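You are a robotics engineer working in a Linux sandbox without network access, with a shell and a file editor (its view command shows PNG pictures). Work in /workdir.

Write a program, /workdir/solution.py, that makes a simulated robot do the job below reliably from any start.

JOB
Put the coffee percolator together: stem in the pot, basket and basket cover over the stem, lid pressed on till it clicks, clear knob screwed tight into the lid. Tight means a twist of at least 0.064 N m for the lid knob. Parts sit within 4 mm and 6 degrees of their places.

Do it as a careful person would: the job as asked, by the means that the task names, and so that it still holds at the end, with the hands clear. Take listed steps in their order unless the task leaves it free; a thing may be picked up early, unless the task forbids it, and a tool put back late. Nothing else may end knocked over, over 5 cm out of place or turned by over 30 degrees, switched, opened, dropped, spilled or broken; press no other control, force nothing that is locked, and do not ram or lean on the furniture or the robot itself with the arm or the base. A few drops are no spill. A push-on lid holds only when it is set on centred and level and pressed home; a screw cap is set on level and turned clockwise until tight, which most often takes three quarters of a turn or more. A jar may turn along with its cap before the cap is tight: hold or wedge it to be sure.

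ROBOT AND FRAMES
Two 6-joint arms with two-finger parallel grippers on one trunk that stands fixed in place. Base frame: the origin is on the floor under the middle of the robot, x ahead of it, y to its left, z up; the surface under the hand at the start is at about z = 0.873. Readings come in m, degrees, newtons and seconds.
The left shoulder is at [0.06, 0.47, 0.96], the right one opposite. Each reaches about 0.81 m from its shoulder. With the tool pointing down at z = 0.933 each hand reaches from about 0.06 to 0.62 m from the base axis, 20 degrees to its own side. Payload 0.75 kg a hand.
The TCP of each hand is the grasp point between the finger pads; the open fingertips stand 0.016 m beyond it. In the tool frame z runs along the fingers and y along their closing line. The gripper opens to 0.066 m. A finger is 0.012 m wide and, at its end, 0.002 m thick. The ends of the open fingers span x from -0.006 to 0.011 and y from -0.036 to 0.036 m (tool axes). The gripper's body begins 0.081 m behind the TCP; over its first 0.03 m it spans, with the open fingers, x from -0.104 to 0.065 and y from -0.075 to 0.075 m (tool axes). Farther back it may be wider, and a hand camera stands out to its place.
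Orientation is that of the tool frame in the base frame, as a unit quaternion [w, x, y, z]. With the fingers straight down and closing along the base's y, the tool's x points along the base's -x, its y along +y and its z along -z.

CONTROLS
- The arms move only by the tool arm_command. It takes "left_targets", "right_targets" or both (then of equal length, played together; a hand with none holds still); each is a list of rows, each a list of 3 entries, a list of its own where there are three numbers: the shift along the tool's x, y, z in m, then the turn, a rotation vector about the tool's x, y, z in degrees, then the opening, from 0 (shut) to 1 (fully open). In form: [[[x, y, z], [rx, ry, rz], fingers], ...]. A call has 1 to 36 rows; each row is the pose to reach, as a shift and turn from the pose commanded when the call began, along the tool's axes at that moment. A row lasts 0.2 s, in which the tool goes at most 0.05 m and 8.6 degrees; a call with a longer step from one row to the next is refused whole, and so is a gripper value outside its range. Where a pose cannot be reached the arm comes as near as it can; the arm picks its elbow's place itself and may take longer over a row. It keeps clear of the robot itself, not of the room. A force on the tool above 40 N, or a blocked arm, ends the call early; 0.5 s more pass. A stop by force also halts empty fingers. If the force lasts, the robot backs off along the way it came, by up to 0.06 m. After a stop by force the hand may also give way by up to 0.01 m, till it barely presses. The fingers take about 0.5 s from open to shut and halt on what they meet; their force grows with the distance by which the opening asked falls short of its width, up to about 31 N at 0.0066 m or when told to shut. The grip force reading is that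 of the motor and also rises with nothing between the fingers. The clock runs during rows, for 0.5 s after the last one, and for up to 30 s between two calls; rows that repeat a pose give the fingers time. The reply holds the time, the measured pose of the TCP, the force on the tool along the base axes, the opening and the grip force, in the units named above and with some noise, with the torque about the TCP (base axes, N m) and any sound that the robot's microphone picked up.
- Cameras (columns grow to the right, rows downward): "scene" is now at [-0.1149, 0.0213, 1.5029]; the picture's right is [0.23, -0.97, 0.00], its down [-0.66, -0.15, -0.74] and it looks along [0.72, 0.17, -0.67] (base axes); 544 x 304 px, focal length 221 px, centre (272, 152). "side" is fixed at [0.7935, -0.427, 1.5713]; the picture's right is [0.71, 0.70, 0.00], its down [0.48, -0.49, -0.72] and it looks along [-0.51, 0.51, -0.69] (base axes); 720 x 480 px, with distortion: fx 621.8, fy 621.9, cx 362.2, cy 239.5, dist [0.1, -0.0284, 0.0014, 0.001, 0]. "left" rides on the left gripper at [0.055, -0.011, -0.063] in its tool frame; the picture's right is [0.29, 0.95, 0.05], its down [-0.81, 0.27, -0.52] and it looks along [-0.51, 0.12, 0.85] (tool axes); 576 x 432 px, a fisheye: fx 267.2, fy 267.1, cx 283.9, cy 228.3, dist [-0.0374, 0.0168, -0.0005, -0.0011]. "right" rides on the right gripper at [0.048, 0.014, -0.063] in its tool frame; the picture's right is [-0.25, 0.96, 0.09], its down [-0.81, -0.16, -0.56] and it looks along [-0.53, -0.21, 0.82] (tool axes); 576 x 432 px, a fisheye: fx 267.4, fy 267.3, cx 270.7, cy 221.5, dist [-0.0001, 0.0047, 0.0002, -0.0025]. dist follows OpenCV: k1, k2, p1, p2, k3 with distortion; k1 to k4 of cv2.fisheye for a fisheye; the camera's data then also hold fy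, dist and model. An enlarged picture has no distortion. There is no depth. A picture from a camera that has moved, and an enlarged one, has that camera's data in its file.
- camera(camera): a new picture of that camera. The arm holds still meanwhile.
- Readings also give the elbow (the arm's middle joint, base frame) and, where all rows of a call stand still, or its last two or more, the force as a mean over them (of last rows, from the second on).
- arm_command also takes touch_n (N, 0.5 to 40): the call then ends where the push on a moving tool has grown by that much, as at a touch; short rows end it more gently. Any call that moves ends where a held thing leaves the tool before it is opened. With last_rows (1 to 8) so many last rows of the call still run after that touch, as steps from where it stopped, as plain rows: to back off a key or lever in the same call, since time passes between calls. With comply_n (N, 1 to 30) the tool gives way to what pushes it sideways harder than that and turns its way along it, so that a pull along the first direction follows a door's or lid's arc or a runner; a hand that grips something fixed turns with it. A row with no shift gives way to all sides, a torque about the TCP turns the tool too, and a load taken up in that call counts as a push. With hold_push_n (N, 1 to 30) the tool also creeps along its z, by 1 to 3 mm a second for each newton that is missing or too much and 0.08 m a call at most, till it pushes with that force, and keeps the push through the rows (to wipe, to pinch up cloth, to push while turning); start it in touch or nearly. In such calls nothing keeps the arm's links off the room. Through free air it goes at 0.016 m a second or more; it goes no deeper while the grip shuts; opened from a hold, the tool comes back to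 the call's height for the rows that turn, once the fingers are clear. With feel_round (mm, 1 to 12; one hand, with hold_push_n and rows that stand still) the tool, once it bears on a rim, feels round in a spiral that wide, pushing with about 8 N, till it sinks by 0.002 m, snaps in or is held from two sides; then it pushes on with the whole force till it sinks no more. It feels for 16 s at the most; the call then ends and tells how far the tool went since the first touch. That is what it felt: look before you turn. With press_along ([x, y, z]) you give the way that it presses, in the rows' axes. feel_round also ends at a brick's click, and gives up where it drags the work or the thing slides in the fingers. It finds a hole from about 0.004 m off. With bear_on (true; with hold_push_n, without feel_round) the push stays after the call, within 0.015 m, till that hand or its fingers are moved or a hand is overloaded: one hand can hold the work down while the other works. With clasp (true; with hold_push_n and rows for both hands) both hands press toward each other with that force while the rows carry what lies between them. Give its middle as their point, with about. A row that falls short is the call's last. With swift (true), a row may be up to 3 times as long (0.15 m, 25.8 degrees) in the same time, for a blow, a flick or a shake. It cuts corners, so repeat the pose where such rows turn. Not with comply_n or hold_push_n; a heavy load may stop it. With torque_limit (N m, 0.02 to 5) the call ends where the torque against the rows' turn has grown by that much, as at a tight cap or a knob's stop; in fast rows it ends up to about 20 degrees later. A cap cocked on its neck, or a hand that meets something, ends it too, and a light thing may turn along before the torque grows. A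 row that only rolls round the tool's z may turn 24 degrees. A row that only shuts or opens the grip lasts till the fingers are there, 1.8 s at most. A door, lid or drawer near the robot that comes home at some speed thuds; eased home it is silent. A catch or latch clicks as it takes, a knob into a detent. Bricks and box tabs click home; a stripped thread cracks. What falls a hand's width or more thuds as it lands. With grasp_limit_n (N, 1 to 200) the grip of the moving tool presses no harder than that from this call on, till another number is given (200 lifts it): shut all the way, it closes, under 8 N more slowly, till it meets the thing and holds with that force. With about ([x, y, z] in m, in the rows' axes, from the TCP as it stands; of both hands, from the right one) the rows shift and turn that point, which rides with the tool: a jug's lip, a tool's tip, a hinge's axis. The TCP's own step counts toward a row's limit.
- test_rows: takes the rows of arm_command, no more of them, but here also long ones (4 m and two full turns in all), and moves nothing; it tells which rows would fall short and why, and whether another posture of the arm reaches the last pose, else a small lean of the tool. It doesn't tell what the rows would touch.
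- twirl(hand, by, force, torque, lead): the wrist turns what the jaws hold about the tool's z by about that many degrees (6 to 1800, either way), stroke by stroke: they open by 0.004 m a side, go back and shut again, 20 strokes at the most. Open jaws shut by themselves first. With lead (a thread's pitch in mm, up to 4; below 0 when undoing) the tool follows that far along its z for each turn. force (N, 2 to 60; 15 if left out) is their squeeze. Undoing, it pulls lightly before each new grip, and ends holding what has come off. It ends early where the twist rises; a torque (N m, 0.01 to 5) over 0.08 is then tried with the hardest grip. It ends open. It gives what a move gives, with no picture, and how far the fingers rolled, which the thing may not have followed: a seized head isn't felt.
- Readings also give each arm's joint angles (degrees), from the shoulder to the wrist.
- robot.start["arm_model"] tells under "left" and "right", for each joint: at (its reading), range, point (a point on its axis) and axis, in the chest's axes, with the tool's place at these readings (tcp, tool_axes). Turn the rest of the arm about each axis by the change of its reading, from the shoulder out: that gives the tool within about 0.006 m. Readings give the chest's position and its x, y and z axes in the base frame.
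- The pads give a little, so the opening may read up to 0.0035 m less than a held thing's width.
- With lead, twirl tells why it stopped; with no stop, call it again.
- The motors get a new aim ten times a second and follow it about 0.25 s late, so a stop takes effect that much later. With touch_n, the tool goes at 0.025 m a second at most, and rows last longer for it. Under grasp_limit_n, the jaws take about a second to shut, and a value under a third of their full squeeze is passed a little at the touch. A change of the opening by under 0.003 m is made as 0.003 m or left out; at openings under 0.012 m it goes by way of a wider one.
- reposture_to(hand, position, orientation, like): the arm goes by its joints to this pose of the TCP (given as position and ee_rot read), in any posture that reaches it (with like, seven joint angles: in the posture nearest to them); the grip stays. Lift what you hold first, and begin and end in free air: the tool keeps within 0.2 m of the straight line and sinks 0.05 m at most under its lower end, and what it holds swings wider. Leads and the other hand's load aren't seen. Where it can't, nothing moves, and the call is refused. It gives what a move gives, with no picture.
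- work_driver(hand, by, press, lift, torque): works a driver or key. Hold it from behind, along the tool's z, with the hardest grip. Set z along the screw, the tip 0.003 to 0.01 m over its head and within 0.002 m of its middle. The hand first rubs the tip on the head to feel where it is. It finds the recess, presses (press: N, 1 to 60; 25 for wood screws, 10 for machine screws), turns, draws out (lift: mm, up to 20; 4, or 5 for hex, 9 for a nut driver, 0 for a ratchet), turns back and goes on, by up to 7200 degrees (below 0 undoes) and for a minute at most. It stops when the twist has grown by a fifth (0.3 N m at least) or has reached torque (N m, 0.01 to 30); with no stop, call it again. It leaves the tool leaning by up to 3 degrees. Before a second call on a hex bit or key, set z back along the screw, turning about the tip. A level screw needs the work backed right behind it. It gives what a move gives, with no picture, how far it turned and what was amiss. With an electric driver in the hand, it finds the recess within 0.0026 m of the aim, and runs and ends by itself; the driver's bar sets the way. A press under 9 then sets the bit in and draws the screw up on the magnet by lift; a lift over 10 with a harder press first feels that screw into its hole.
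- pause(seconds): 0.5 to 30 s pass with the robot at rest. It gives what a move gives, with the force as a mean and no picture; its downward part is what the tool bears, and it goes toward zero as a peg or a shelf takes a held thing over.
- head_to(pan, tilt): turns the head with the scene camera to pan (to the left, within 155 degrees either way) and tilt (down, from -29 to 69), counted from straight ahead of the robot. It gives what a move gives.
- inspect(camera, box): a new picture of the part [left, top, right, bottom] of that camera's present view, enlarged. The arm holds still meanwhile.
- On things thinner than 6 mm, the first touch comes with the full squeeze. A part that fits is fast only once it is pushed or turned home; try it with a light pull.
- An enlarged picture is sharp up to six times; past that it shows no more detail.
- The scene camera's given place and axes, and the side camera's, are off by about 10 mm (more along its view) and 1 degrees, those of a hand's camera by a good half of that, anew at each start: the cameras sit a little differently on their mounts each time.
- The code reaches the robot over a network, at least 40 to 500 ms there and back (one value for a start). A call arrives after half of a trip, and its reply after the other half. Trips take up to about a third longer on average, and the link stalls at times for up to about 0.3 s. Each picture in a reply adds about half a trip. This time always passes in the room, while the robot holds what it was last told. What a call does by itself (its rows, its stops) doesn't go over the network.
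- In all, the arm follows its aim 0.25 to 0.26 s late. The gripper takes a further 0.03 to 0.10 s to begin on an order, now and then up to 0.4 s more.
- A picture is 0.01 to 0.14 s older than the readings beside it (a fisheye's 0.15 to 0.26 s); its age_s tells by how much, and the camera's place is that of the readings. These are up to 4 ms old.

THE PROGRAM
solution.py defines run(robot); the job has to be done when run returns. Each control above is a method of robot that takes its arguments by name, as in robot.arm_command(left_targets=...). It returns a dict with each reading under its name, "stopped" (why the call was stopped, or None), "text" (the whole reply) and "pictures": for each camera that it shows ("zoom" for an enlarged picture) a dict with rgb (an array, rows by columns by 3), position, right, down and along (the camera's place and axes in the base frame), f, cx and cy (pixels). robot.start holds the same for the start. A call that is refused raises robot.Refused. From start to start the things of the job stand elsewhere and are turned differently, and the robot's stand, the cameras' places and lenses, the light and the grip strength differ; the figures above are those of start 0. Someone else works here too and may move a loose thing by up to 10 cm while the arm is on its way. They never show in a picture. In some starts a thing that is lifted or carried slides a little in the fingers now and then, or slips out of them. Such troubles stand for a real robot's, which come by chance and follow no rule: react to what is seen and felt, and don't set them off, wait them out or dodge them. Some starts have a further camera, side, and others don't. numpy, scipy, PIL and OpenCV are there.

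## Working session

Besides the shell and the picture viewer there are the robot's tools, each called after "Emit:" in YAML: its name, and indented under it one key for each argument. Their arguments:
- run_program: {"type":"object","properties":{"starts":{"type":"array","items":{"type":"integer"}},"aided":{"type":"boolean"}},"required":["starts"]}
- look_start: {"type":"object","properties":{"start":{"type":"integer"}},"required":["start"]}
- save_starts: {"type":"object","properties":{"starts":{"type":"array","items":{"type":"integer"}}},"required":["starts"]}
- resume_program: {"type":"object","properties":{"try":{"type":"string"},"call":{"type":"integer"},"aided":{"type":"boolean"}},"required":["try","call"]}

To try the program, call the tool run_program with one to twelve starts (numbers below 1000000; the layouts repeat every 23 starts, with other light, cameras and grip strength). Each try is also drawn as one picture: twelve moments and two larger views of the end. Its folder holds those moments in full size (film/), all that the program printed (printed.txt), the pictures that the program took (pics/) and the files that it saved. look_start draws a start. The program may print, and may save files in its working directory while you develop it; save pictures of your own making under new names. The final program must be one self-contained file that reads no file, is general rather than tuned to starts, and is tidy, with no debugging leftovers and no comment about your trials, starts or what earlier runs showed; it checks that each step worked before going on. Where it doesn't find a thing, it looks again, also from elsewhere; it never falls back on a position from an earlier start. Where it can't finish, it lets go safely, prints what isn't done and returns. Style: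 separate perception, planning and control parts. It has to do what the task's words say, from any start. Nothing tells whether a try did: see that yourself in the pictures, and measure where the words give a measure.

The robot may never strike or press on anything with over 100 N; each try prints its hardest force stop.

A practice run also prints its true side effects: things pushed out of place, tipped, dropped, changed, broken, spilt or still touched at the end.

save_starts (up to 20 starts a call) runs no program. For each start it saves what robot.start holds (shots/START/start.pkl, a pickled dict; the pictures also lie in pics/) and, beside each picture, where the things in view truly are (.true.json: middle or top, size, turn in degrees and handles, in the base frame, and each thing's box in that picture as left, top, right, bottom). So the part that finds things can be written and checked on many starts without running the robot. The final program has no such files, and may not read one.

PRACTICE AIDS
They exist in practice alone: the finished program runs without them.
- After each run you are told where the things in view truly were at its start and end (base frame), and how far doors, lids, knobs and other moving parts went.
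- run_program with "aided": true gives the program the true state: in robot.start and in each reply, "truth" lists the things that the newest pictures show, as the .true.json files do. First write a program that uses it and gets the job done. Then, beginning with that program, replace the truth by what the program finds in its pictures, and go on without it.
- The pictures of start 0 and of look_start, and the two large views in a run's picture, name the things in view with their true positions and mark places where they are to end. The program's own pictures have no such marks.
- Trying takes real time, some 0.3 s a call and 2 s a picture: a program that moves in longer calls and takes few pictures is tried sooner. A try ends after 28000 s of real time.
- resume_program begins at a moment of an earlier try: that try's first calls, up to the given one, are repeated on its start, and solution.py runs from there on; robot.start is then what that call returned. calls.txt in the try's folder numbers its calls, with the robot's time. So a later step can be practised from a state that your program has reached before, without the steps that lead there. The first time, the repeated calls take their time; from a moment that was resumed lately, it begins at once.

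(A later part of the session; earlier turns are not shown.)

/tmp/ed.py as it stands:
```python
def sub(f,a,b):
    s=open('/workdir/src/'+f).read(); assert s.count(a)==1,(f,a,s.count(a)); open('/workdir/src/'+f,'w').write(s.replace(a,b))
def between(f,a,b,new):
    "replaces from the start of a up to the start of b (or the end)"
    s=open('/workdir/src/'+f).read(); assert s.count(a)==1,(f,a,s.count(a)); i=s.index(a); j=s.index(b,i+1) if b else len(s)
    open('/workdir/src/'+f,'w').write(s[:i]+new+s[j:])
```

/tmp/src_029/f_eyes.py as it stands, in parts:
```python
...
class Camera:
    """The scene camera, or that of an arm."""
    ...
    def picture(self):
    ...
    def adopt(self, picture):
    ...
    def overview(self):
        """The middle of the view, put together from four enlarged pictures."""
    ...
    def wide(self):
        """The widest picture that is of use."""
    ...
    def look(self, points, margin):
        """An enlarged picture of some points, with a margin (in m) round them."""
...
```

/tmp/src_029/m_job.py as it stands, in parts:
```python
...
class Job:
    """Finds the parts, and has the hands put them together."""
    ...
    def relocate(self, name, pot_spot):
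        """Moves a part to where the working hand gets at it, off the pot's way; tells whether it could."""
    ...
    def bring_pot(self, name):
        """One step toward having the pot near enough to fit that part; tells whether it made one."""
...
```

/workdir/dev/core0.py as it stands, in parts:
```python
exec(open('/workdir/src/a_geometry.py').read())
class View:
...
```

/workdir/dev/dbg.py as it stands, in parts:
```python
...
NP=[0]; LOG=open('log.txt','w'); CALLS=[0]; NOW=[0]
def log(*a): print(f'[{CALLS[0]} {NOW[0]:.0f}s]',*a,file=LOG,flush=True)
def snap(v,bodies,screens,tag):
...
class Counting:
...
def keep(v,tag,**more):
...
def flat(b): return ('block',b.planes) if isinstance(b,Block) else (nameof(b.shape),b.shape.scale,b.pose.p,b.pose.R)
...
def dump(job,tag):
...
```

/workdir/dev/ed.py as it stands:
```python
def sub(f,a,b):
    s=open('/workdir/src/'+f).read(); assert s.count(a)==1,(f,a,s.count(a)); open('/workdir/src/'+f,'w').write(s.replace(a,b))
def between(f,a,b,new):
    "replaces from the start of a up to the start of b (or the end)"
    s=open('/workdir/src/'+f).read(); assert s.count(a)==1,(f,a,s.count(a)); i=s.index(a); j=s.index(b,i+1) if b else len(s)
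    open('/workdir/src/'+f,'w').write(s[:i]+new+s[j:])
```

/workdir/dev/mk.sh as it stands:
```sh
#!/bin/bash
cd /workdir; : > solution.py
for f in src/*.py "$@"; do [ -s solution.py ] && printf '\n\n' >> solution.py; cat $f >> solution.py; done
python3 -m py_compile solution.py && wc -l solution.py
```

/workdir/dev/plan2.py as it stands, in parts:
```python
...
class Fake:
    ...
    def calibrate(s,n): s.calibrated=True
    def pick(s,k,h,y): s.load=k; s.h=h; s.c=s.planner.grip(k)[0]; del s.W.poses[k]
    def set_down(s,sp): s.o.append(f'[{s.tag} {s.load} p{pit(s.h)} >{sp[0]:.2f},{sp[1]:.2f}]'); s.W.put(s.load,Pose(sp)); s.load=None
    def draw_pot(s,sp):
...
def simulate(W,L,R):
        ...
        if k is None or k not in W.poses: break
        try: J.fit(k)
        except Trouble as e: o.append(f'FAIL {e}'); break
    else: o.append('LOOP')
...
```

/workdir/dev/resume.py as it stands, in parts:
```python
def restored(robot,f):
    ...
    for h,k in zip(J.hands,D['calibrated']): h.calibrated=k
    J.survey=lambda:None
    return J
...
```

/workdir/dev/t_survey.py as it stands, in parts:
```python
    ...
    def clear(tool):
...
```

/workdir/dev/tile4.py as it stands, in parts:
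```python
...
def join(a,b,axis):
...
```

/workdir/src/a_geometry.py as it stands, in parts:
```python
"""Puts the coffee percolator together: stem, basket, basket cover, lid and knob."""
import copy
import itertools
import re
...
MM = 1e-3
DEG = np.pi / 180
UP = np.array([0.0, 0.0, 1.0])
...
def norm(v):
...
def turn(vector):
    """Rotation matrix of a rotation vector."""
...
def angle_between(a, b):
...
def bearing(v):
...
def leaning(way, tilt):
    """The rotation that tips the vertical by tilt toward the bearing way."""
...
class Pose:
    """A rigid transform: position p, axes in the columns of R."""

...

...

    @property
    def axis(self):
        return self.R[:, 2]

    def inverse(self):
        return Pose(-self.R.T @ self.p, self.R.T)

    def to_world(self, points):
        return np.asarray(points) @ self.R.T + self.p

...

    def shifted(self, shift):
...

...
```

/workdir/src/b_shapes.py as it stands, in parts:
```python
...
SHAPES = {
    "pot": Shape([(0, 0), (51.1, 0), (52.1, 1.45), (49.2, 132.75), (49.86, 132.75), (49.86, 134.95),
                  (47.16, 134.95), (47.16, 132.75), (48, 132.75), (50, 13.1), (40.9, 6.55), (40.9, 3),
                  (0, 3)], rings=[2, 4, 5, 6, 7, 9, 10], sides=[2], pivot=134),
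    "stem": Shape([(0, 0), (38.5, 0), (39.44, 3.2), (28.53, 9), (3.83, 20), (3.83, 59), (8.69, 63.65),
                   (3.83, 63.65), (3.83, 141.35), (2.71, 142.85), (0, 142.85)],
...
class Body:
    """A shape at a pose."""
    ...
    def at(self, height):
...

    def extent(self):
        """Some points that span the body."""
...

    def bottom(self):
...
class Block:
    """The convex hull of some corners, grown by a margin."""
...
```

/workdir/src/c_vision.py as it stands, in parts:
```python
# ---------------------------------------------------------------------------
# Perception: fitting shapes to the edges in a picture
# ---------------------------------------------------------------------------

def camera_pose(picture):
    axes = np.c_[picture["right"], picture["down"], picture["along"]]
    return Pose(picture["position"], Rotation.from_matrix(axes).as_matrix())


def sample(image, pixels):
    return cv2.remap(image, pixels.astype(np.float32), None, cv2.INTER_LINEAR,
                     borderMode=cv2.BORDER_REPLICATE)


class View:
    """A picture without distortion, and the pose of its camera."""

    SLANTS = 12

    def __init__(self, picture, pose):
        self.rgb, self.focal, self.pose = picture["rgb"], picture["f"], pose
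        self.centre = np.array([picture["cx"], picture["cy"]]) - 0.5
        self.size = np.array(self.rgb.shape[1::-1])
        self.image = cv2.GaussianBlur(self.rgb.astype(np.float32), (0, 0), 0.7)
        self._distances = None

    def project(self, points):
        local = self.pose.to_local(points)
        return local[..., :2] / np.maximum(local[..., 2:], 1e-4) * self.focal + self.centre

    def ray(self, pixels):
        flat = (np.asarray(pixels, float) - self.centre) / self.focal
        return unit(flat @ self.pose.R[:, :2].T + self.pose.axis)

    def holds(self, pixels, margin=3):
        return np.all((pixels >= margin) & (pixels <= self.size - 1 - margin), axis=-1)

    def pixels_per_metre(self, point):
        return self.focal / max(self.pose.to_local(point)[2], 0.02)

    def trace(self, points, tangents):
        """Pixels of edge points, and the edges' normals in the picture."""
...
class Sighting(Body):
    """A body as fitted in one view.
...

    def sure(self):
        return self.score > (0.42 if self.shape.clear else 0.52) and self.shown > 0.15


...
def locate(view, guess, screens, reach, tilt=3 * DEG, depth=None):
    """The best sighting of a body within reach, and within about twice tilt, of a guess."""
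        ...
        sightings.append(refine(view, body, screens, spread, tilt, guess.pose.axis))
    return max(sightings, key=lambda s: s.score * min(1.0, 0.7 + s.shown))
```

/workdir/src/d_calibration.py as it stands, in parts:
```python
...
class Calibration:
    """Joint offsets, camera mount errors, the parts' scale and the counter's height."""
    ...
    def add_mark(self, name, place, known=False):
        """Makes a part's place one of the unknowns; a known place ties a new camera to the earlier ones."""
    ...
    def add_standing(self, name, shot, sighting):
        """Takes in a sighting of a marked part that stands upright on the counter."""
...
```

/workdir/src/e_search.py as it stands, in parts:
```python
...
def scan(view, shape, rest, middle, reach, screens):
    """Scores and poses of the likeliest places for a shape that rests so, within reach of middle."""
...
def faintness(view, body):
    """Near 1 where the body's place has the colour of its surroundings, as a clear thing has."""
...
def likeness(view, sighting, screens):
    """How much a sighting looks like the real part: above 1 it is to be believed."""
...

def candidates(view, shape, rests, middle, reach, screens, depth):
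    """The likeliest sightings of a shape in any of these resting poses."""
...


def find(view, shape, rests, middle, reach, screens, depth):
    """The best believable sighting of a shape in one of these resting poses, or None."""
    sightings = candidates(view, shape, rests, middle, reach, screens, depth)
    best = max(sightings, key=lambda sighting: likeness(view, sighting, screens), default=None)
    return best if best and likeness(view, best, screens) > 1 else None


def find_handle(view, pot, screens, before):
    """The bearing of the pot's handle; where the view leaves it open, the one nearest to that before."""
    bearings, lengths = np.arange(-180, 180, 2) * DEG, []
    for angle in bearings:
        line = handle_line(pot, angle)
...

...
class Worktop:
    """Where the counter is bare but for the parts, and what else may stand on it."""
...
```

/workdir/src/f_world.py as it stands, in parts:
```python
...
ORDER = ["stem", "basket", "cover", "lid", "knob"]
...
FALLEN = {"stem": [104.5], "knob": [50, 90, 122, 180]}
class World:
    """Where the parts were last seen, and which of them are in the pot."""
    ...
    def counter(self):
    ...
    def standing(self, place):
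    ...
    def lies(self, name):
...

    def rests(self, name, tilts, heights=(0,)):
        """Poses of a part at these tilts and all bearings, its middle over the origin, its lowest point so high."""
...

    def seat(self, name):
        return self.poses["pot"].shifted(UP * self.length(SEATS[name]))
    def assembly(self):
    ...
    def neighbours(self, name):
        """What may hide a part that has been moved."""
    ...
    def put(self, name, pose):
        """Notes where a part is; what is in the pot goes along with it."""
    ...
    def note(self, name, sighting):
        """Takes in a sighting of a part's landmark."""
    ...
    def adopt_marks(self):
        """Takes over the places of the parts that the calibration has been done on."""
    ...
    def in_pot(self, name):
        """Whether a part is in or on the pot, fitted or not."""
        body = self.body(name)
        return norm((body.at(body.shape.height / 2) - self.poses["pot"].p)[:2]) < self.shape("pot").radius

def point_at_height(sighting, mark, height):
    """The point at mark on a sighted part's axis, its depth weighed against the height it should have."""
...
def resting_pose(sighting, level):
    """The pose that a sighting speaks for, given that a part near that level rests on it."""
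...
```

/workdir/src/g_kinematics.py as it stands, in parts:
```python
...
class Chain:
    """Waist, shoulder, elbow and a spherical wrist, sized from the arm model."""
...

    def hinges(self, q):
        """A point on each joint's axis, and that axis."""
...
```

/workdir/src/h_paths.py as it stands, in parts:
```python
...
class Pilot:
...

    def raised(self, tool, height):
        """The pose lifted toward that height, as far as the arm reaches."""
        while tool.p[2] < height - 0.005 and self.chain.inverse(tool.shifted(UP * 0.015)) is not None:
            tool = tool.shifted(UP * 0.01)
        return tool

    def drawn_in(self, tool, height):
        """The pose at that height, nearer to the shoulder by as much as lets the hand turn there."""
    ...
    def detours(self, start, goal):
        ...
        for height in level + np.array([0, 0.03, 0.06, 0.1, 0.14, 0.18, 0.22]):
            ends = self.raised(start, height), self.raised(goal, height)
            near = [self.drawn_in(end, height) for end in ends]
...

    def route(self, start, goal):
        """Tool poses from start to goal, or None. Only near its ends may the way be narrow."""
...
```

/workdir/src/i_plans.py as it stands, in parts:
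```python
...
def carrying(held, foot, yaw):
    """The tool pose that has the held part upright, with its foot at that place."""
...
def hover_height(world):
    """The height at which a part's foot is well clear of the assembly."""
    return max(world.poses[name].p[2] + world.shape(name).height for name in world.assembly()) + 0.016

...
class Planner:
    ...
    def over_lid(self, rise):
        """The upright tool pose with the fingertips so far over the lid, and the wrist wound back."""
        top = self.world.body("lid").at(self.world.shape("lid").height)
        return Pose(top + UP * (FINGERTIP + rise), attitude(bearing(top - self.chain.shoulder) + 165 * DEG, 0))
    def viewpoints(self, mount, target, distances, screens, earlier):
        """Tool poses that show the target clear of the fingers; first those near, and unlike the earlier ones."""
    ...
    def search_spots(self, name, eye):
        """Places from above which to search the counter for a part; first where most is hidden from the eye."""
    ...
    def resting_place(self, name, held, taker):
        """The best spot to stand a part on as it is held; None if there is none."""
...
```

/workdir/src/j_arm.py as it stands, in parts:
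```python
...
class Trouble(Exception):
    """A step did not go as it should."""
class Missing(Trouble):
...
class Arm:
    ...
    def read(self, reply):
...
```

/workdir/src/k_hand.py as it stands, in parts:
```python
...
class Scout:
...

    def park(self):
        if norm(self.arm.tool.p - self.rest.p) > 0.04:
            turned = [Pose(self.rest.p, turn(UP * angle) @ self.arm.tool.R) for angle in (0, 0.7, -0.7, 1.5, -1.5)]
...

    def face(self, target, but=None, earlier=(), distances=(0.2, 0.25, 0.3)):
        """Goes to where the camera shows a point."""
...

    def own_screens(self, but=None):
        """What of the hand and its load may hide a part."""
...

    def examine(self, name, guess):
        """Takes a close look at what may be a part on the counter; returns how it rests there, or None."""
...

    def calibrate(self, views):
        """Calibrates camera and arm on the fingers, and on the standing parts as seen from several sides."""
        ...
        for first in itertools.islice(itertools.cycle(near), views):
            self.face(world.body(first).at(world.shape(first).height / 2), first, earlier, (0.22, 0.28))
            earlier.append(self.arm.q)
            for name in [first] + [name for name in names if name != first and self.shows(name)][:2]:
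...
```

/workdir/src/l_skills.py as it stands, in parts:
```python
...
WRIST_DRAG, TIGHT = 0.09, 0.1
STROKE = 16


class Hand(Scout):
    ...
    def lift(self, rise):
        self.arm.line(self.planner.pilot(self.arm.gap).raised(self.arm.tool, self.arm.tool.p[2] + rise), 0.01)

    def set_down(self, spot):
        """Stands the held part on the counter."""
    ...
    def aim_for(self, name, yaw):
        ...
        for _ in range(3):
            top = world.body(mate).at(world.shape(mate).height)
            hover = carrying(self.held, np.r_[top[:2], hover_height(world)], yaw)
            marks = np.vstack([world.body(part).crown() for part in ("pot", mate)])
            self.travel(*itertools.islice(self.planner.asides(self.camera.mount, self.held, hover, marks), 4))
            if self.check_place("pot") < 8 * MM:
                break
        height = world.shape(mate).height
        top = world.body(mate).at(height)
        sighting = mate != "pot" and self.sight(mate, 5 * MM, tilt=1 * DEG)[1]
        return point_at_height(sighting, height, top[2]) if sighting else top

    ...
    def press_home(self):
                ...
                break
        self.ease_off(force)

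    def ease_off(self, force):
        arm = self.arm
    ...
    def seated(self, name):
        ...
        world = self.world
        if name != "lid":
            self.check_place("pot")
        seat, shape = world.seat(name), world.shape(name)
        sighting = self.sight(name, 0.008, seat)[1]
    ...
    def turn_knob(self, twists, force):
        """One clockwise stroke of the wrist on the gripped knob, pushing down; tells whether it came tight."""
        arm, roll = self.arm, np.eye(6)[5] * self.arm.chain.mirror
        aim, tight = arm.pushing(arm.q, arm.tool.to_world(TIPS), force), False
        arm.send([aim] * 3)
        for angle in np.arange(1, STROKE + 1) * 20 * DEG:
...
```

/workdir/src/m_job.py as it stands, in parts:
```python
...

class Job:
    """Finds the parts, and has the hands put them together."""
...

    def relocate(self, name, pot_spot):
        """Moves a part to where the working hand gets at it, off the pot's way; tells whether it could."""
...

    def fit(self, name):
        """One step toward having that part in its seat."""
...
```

```bash
cd /workdir/dev; python3 - <<'E'
from ed import *
between('e_search.py','def candidates(','def find_handle','''def find(view, shape, rests, middle, reach, screens, depth):
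    """The best believable sighting of a shape in one of these resting poses, or None."""
    guesses = [(score, Body(shape, pose)) for rest in rests
               for score, pose in scan(view, shape, rest, middle, reach, screens)]
    guesses.sort(key=lambda guess: -guess[0] * (faintness(view, guess[1]) if shape.clear else 1))
    sightings = [locate(view, body, screens, 5 * MM, depth=depth) for _, body in guesses[:3 + len(rests) // 4]]
    best = max(sightings, key=lambda sighting: likeness(view, sighting, screens), default=None)
    return best if best and likeness(view, best, screens) > 1 else None


''')
sub('c_vision.py','''    def sure(self):''','''    def merit(self):
        return self.score * min(1.0, 0.7 + self.shown)

    def sure(self):''')
sub('c_vision.py','key=lambda s: s.score * min(1.0, 0.7 + s.shown))','key=Sighting.merit)')
between('f_world.py','    def rests(','    def seat(','''    def rests(self, name, tilts):
        """Poses of a part at these tilts and all bearings, as it rests with its middle over the origin."""
        shape, poses = self.shape(name), []
        for tilt in np.multiply(tilts, DEG):
            count = 1 + int(np.sin(tilt) * np.clip(shape.height / (4 * MM), 16, 36))
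            for way in np.arange(count) * 2 * np.pi / count:
                body = Body(shape, Pose(R=leaning(way, tilt)))
                poses.append(body.pose.shifted(-np.r_[body.middle[:2], body.bottom()]))
        return poses

''')
sub('b_shapes.py','''    def extent(self):''','''    @property
    def middle(self):
        return self.at(self.shape.height / 2)

    @property
    def top(self):
        return self.at(self.shape.height)

    def extent(self):''')
sub('f_world.py','''        body = self.body(name)
        return norm((body.at(body.shape.height / 2) - self.poses["pot"].p)[:2]) < self.shape("pot").radius''','''        return name in self.poses and norm((self.body(name).middle - self.poses["pot"].p)[:2]) < 0.05''')
sub('i_plans.py','self.world.body("lid").at(self.world.shape("lid").height)','self.world.body("lid").top')
sub('i_plans.py','max(world.poses[name].p[2] + world.shape(name).height for name in world.assembly())','max(world.body(name).top[2] for name in world.assembly())')
sub('l_skills.py','''            top = world.body(mate).at(world.shape(mate).height)
            hover = carrying(self.held, np.r_[top[:2], hover_height(world)], yaw)''','''            hover = carrying(self.held, np.r_[world.body(mate).top[:2], hover_height(world)], yaw)''')
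sub('l_skills.py','''        height = world.shape(mate).height
        top = world.body(mate).at(height)
''','''        top = world.body(mate).top
''')
sub('l_skills.py','point_at_height(sighting, height, top[2]) if','point_at_height(sighting, sighting.shape.height, top[2]) if')
sub('l_skills.py','''        if name != "lid":
            self.check_place("pot")
        seat,''','''        self.check_place("pot")
        seat,''')
sub('l_skills.py','''                break
        self.ease_off(force)
        if not self.lid_clicked():''','''                break
        if tight and len(twists) < HALF_TURN:
            arm.send([aim + roll * back for back in np.arange(angle, 0, -10 * DEG)])
        self.ease_off(force)
        if not self.lid_clicked():''')
sub('l_skills.py','''STROKE = 16
''','''# The knob is turned in steps of 20 degrees; so many make up a stroke, and half a turn.
STROKE, HALF_TURN = 16, 9
''')
sub('l_skills.py','''pushing down; tells whether it came tight."""''','''pushing down; tells whether it came tight.

        A knob that is tight before half a turn sits cocked, and is turned back.
        """''')
between('k_hand.py','    def route(','    def park(','''    def go(self, goals):
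        """Goes to the first of the goals that there is a clear way to; tells whether there was one."""
        arm = self.arm
        pilot = self.planner.pilot(max(arm.gap, arm.opening), self.held)
        route = next(filter(None, (pilot.route(arm.tool, goal) for goal in goals)), None)
        if route:
            arm.follow([arm.joints_for(pose) for pose in route], 0.02 if self.held else 0.035)
        return bool(route)

    def travel(self, *goals):
        if not self.go(goals):
            raise Trouble(f"the {self.arm.side} arm has no clear way")

''')
between('k_hand.py','    def face(','    def own_screens(','''    def face(self, target, but, earlier=(), distances=(0.2, 0.25, 0.3)):
        """Goes to where the camera shows a point, if there is such a place; tells whether there is."""
        views = self.planner.viewpoints(self.camera.mount, target, distances, self.world.neighbours(but), earlier)
        return not self.load and self.go(itertools.islice(views, 6))

''')
between('k_hand.py','    def examine(','    def calibrate(','''    def examine(self, name, place, tilts, reach):
        """Takes a close look for a part that rests within reach of a place; returns the sighting, or None."""
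        guesses = [Body(self.world.shape(name), rest.shifted(place)) for rest in self.world.rests(name, tilts)]
        shot = self.camera.look(np.vstack([guess.extent() for guess in guesses]), reach)
        sightings = [locate(shot, guess, self.screens(name), reach) for guess in guesses]
        return max(filter(Sighting.sure, sightings), key=Sighting.merit, default=None)

''')
sub('k_hand.py','''            self.face(world.body(first).at(world.shape(first).height / 2), first, earlier, (0.22, 0.28))
''','''            if not self.face(world.body(first).middle, first, earlier, (0.22, 0.28)):
                continue
''')
open('../src/m_crew.py','w').write('''# ---------------------------------------------------------------------------
# Control: finding the parts with the head and both hands
# ---------------------------------------------------------------------------

class Crew:
    """The head and both hands. The left hand does the work, and the right one helps."""

    def __init__(self, robot):
        chains = {side: Chain(robot.start, side) for side in ("left", "right")}
        self.robot, self.calibration = robot, Calibration(chains, counter=0.87)
        self.world = World(self.calibration)
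        self.hands = [Hand(robot, self.world, Arm(robot, side, self.calibration)) for side in chains]
        self.worker, self.helper = self.hands
        self.head, self.first_view = Camera(robot, "scene", self.calibration), None

    def middle(self):
        """The middle of the counter that the arms reach."""
        return np.array([0.45, 0.05, self.world.counter])

    def ready(self, hand):
        """Has the other hand get out of the way, and this one calibrated."""
        for other in self.hands:
            if other is not hand:
                other.park()
        if not hand.calibrated:
            hand.calibrate(6 if hand is self.worker else 4)
        return hand

    def nearest_hand(self, point):
        far = self.worker.planner.reach(point) > 0.72 > self.helper.planner.reach(point)
        return self.ready(self.helper if far else self.worker)

    def survey(self):
        """Finds the parts and the free room, and calibrates the cameras and the working arm."""
        if not self.first_view:
            self.look_over()
        self.ready(self.worker)
        for name in ORDER:
            if name not in self.world.poses:
                self.chart()
                self.seek_on_counter(name, fallen=False)
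        self.chart()

    def look_over(self):
        """Finds the opaque parts from the head."""
        for hand in self.hands:
            hand.arm.follow([hand.arm.joints_for(hand.rest)], 0.04)
        for pan, tilt in ((5, 45), (15, 42), (-10, 42)):
            self.robot.head_to(pan=pan, tilt=tilt)
            self.head.adopt(self.head.picture())
            view, found = self.head.overview(), {}
            for name in ("pot", "stem", "lid", "basket", "cover"):
                if sighting := find(view, SHAPES[name], [Pose()], self.middle(), 0.45, [*found.values()], 0.08):
                    found[name] = sighting
            if "pot" in found:
                break
        else:
            raise Trouble("the pot cannot be found")
        for name, sighting in found.items():
            self.calibration.add_mark(name, sighting.pose.p)
            self.calibration.add_standing(name, view, sighting)
        self.world.adopt_marks()
        self.first_view = view
        self.chart()

    def chart(self):
        """Reads the pot's handle and the bare counter off the first view, as it is calibrated by now."""
        world, view = self.world, self.first_view
        view.pose = self.head.pose
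        world.handle = find_handle(view, world.body("pot"), world.neighbours("pot"), world.handle)
        world.worktop = Worktop(view, world.counter, list(map(world.body, world.poses)), world.screens())

    def seek(self, name, fallen):
        """Finds a part anew, first where it was last; tells whether it did."""
        return (self.world.in_pot(name) and self.seek_in_pot(name)
                or self.seek_on_counter(name, fallen) or self.seek_in_pot(name))

    def seek_in_pot(self, name):
        world, hand, earlier = self.world, self.ready(self.worker), []
        while name not in ("pot", "knob") and len(earlier) < 2:
            earlier.append(hand.arm.q)
            if hand.face(world.body("pot").top, "pot", earlier):
                if sighting := hand.examine(name, world.seat(name).p + UP * 0.01, (0, 10, 20, 30), 0.03):
                    world.put(name, sighting.pose)
                    return True
        return False

    def seek_on_counter(self, name, fallen):
        world = self.world
        for view, screens, middle, reach in self.search_views(name):
            screens = screens + world.neighbours(name)
            for tilts in [[0], FALLEN[name]] if fallen and name in FALLEN else [[0]]:
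                if sighting := self.make_out(name, tilts, view, screens, middle, reach):
                    world.note(name, sighting)
                    if name == "pot":
                        world.handle = find_handle(view, world.body("pot"), screens, world.handle)
                    return True
        return False

    def search_views(self, name):
        """Views in which to look for a part: near where it was, from the head, then from above the counter."""
        world = self.world
        if name in world.poses:
            middle = world.body(name).middle
            hand = self.nearest_hand(middle)
            hand.face(middle, name, [hand.arm.q], (0.24, 0.3))
            yield hand.camera.wide(), hand.own_screens(), world.standing(middle).p, 0.15
        for hand in self.hands:
            hand.park()
        yield self.head.overview(), [], self.middle(), 0.45
        for spot in self.worker.planner.search_spots(name, self.head.pose.p):
            hand = self.nearest_hand(spot)
            if hand.face(spot + UP * 0.015, name, distances=(0.24, 0.3, 0.36)):
                yield hand.camera.wide(), hand.own_screens(), spot, 0.15

    def make_out(self, name, tilts, view, screens, middle, reach):
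        """A sighting of a part in that view, or None. What is clear or lies down takes a second, closer look."""
        world = self.world
        landmark, height = world.landmark(name)
        rests = [rest.shifted(UP * height) for rest in world.rests(landmark, tilts)]
        for _ in range(3):
            hit = find(view, world.shape(landmark), rests, middle, reach, screens, 0.02)
            if not hit or (tilts == [0] and not hit.shape.clear):
                return hit
            viewer = next((hand for hand in self.hands if hand.camera.name == view.camera), None)
            hand = viewer or self.nearest_hand(hit.middle)
            if viewer or hand.face(hit.middle, name):
                place = world.standing(Body(hit.shape, resting_pose(hit, world.counter)).middle).p
                if sighting := hand.examine(name, place, [0, *FALLEN[name]], 0.01):
                    return sighting
            screens = screens + [Block(hit.extent())]
        return None
''')
import os; os.rename('../src/m_job.py','../src/n_job.py')
between('n_job.py','class Job:','    def relocate(','''class Job(Crew):
    """Has the hands put the parts together, and gets over troubles on the way."""

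    def __init__(self, robot):
        super().__init__(robot)
        self.missing, self.fallen, self.moved, self.twists = set(), set(), [], []
        self.surveyed = self.upset = self.tight = False

''')
between('n_job.py','    def fit(',None,'''    def fetch(self, name):
        """One step toward having that part in the working hand, with the pot near enough."""
        world, hand = self.world, self.worker
        if not world.in_pot(name) and self.bring_pot(name):
            return
        cost, grip = hand.planner.grip(name)
        awkward = cost > 4 + 6 * self.moved.count(name) or (world.lies(name) and not world.in_pot(name))
        if awkward and self.relocate(name, world.poses["pot"].p):
            return
        if not grip:
            raise Trouble(f"there is no way to take the {name}")
        self.ready(hand).pick(name, *grip)

    def fit(self, name):
        self.worker.set_in(name)
        if name == "lid":
            self.worker.press_home()
        self.worker.let_go(0.06)

    def is_home(self, name):
        """Whether a part in the pot sits right. That is heard of the lid, and felt of the knob as it is turned."""
        world, hand = self.world, self.ready(self.worker)
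        if name in ("lid", "knob"):
            if hand.lid_clicked():
                world.put(name, world.seat(name))
            return hand.lid_clicked()
        if norm(hand.arm.tool.p - world.body("pot").top) > 0.12:
            hand.face(world.body("pot").top, "pot")
        return hand.seated(name)

    def tighten(self):
        """One stroke on the knob. One that jams early, or never takes, is set in afresh."""
        world, hand, twists = self.world, self.ready(self.worker), self.twists
        if not hand.grip_knob():
            del world.poses[world.fitted.pop()]
            self.fallen.add("knob")
            raise Missing("knob")
        tight = hand.turn_knob(twists, 9 if len(twists) < 3 * STROKE else 18)
        if len(twists) < HALF_TURN or (len(twists) >= 5 * STROKE and not tight):
            twists.clear()
            self.fetch(world.fitted.pop())
        elif tight:
            if not hand.lid_clicked():
                raise Trouble("the lid has come loose")
            self.tight = True

    def put_aside(self, hand):
        spot = hand.planner.resting_place(hand.load, hand.held, self.worker.planner)
        if spot is None:
            raise Trouble(f"there is no place to set the {hand.load} down")
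        hand.set_down(spot)

    def recover(self):
        """After a trouble: notes what a hand has lost, and frees the hands, unless only the pot has moved."""
        world = self.world
        for hand in self.hands:
            name = hand.load
            if name and not hand.feels(name):
                self.missing.add(name)
                self.fallen.add(name)
                world.put(name, world.standing(hand.held_pose().p))
                hand.load = hand.held = None
            if not hand.load:
                hand.back_off()
            elif name == "pot" or norm(hand.held_pose().p - world.seat(name).p) < 5 * MM:
                hand.give_up_load()
            elif not self.missing:
                self.put_aside(hand)
        self.upset = False

    def step(self):
        """Does the next thing that the state of the work calls for."""
        world = self.world
        name = next((name for name in ORDER if name not in world.fitted), None)
        if self.upset:
            self.recover()
        elif not self.surveyed:
            self.survey()
            self.surveyed = True
        elif self.missing or name not in [*world.poses, self.worker.load, None]:
            self.regain("pot" if "pot" in self.missing else min(self.missing, default=name))
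        elif not name:
            self.tighten()
        elif self.worker.load:
            self.fit(name)
        elif world.in_pot(name) and self.is_home(name):
            world.fitted.append(name)
        else:
            self.fetch(name)

    def regain(self, name):
        if not self.seek(name, name in self.fallen):
            self.fallen.add(name)
            raise Trouble(f"the {name} cannot be found")
        self.missing.discard(name)

    def assemble(self):
        """Works till the knob is tight or the same trouble keeps coming; returns the troubles met."""
        troubles = []
        for _ in range(120):
            try:
                self.step()
            except (Trouble, self.robot.Refused) as trouble:
                self.upset = True
                if isinstance(trouble, Missing):
                    self.missing.add(trouble.name)
                troubles.append(str(trouble))
            if self.tight or len(troubles) > 25 or (troubles and troubles.count(troubles[-1]) > 5):
                break
        return troubles

    def leave(self):
        """Sets down whatever is still held, and takes the hands clear."""
        for hand in self.hands:
            for release in (self.put_aside, Hand.give_up_load):
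                with contextlib.suppress(Trouble, self.robot.Refused):
                    if hand.load:
                        release(hand)
            with contextlib.suppress(Trouble, self.robot.Refused):
                if self.first_view:
                    hand.back_off()
                    hand.park()


def run(robot):
    job = Job(robot)
    troubles = job.assemble()
    job.leave()
    if not job.tight:
        undone = [f"the {name} is not fitted" for name in ORDER if name not in job.world.fitted]
        print("Not done:", "; ".join([*undone, "the knob is not screwed tight", *troubles[-1:]]))
''')
sub('a_geometry.py','import copy\n','import contextlib\nimport copy\n')
sub('l_skills.py','''    def set_down(''','''    def back_off(self):
        """Opens the empty fingers a little, and draws them up from whatever they are near."""
        if not self.parked():
            self.arm.grip(max(self.arm.opening, self.arm.gap + 0.012))
            self.lift(0.04)

    def set_down(''')
sub('k_hand.py','''    def park(self):
        if norm(self.arm.tool.p - self.rest.p) > 0.04:''','''    def parked(self):
        return norm(self.arm.tool.p - self.rest.p) < 0.04

    def park(self):
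        if not self.parked():''')
sub('l_skills.py','self.planner.pilot(self.arm.gap).raised(self.arm.tool, self.arm.tool.p[2] + rise)','self.arm.chain.raised(self.arm.tool, self.arm.tool.p[2] + rise)')
between('h_paths.py','    def raised(','    def drawn_in(','')
sub('h_paths.py','self.raised(start, height), self.raised(goal, height)','self.chain.raised(start, height), self.chain.raised(goal, height)')
sub('g_kinematics.py','''    def hinges(''','''    def raised(self, tool, height):
        """The pose lifted toward that height, as far as the arm reaches."""
        while tool.p[2] < height - 0.005 and self.inverse(tool.shifted(UP * 0.015)) is not None:
            tool = tool.shifted(UP * 0.01)
        return tool

    def hinges(''')
E
cat > t_full.py <<'E'
trace(Scout,'calibrate','face'); trace(Job,'survey','seek','seek_in_pot','relocate','recover','put_aside')
trace(Hand,'take','set_down','draw_pot','set_in','let_go','seated','turn_knob','press_home','give_up_load')
def after(cls,n,fn):
    f=getattr(cls,n)
    def g(s,*a,**k):
        r=f(s,*a,**k); fn(s,r,*a); return r
    setattr(cls,n,g)
def pit(h): return round(np.arctan2(-h.pose.axis[0],-h.pose.axis[2])/DEG)
after(Arm,'settle',lambda s,r,*a:log('  settle',r/MM))
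after(Hand,'take',lambda s,r,n,h,y:log('  took gap %.1f pitch %d'%(s.arm.gap/MM,pit(h)),'q',s.arm.q/DEG))
after(Hand,'lower',lambda s,r,e,d:log('  lower',r,'miss',s.arm.miss(e.shifted(-UP*d),s.held.pose.p)[:3]/MM,'depth %.1f'%(d/MM),'q',s.arm.q/DEG))
after(Hand,'aim_for',lambda s,r,n,y:log('  aim',(r-s.world.poses['pot'].p)/MM,'potz %.1f'%((s.world.poses['pot'].p[2]-s.world.counter)/MM)))
after(Hand,'turn_knob',lambda s,r,t,f:log('  twists',r,len(t),[round(x*100) for x in t[-16:]]))
after(Hand,'seated',lambda s,r,n:log('  seated',n,r))
after(Scout,'face',lambda s,r,*a:r or log('  face False'))
after(Job,'survey',lambda s,r:dump(s,'survey'))
LAST=[0]; after(Camera,'look',lambda s,r,*a:LAST.__setitem__(0,r))
_examine=Scout.examine
def examine(s,name,place,tilts,reach):
    DEPTH[0]+=1; g=_examine(s,name,place,tilts,reach); DEPTH[0]-=1; v=LAST[0]; S=s.screens(name)
    snap(v,[g] if g else [],S,'exam_'+name); keep(v,'exam_'+name,name=name,scale=s.calibration.scale,place=place,tilts=tilts,reach=reach,screens=[flat(x) for x in S])
    log(f'  v{NP[0]} examine {name}',g and f'sc {g.score:.2f} sh {g.shown:.2f} {g.middle/MM} tilt {angle_between(UP,g.pose.axis)/DEG:.0f} way {bearing(g.pose.axis)/DEG:.0f}'); return g
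Scout.examine=examine
_step=Job.step
def step(s):
    if s.surveyed and not any(h.load for h in s.hands) and not s.upset: dump(s,'c%03d'%CALLS[0])
    try: _step(s)
    except Trouble as e:
        if not getattr(e,'seen',0): log('TROUBLE',e)
        raise
Job.step=step
_run=run
def run(robot):
    _run(Counting(robot)); log('END')
E
sed -i 's/    J.survey=lambda:None/    J.surveyed=J.first_view=True/' resume.py
python3 - <<'E'
s=open('plan2.py').read()
s=s.replace("try: J.fit(k)\n","try:\n            J.fetch(k)\n            if J.worker.load: J.fit(k); W.fitted.append(k)\n").replace("s.W.poses[k]\n","s.W.poses[k]\n")
open('plan2.py','w').write(s)
E
python3 plan2.py 029 | cut -c1-220; cd ..; dev/mk.sh dev/dbg.py dev/t_full.py
```

```text
start100 [pot 0.63>0.60 p35] ste c1.5 p45 bas c2.2 p30 d14 cov c1.3 p30 [pot 0.60>0.48 p25] lid c0.4 p5 kno c3.0 p45 5
start101 [pot 0.63>0.60 p35] ste c1.5 p40 bas c2.1 p30 d14 cov c1.2 p30 [L lid p15 >0.44,0.29] [pot 0.60>0.45 p25] lid c0.2 p0 kno c0.3 p15 13
start103 ste c0.9 p35 bas c1.0 p25 d7 cov c0.8 p20 [pot 0.56>0.48 p15] lid c2.6 p30 kno c0.1 p10 5
start105 [pot 0.67>0.60 p40] ste c1.6 p45 bas c2.1 p35 d14 cov c1.3 p30 [pot 0.60>0.48 p25] lid c0.2 p5 kno c0.1 p10 5
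start106 [pot 0.62>0.55 p35] ste c1.0 p35 bas c0.9 p20 d0 cov c0.8 p20 [L knob p-10 >0.36,0.34] [pot 0.55>0.45 p15] lid c0.7 p25 kno c0.0 p0 11
start107 [pot 0.69>0.58 p45] ste c1.4 p45 bas c1.9 p30 d14 cov c1.1 p30 [pot 0.58>0.45 p25] [R lid p30 >0.44,0.05] lid c0.3 p10 kno c0.3 p20 14
start93 [L cover p-35 >0.39,-0.10] [pot 0.61>0.52 p30] ste c0.8 p30 bas c0.4 p15 d0 cov c1.8 p-35 [pot 0.52>0.45 p10] [R lid p0 >0.40,-0.10] lid c1.3 p35 kno c0.1 p15 22
start96 [pot 0.60>0.55 p25] ste c1.0 p35 bas c1.2 p25 d7 cov c0.8 p20 [pot 0.55>0.45 p15] lid c0.5 p20 kno c0.0 p0 5
start97 [pot 0.63>0.54 p35] ste c0.8 p30 bas c0.5 p20 d0 cov c0.7 p15 [pot 0.54>0.45 p10] [R lid p10 >0.40,-0.02] lid c0.5 p20 14
start98 ste c1.2 p40 bas c2.4 p35 d14 cov c0.9 p25 [pot 0.57>0.45 p20] lid c0.3 p5 kno c0.9 p-30 4
start99 [pot 0.68>0.60 p45] ste c1.6 p45 bas c2.2 p35 d14 cov c1.3 p30 [L knob p30 >0.35,0.01] [pot 0.60>0.45 p25] [R lid p5 >0.41,-0.06] lid c0.8 p30 kno c0.0 p5 19
2413 solution.py
```

```bash
cd /workdir/dev; python3 - <<'E'
from ed import *
sub('m_crew.py','''        world, hand, earlier = self.world, self.ready(self.worker), []
        while name not in ("pot", "knob") and len(earlier) < 2:
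''','''        """Looks into the pot from two sides. A knob lost over the pot is left to be felt for in the lid."""
        world, hand, earlier = self.world, self.ready(self.worker), []
        while name not in ("pot", "knob") and len(earlier) < 2:
''')
sub('m_crew.py','''                    return True
        return False

    def seek_on_counter''','''                    return True
        return name == "knob" and world.in_pot(name)

    def seek_on_counter''')
E
cd ..; dev/mk.sh dev/dbg.py dev/t_full.py
```

```text
2414 solution.py
```

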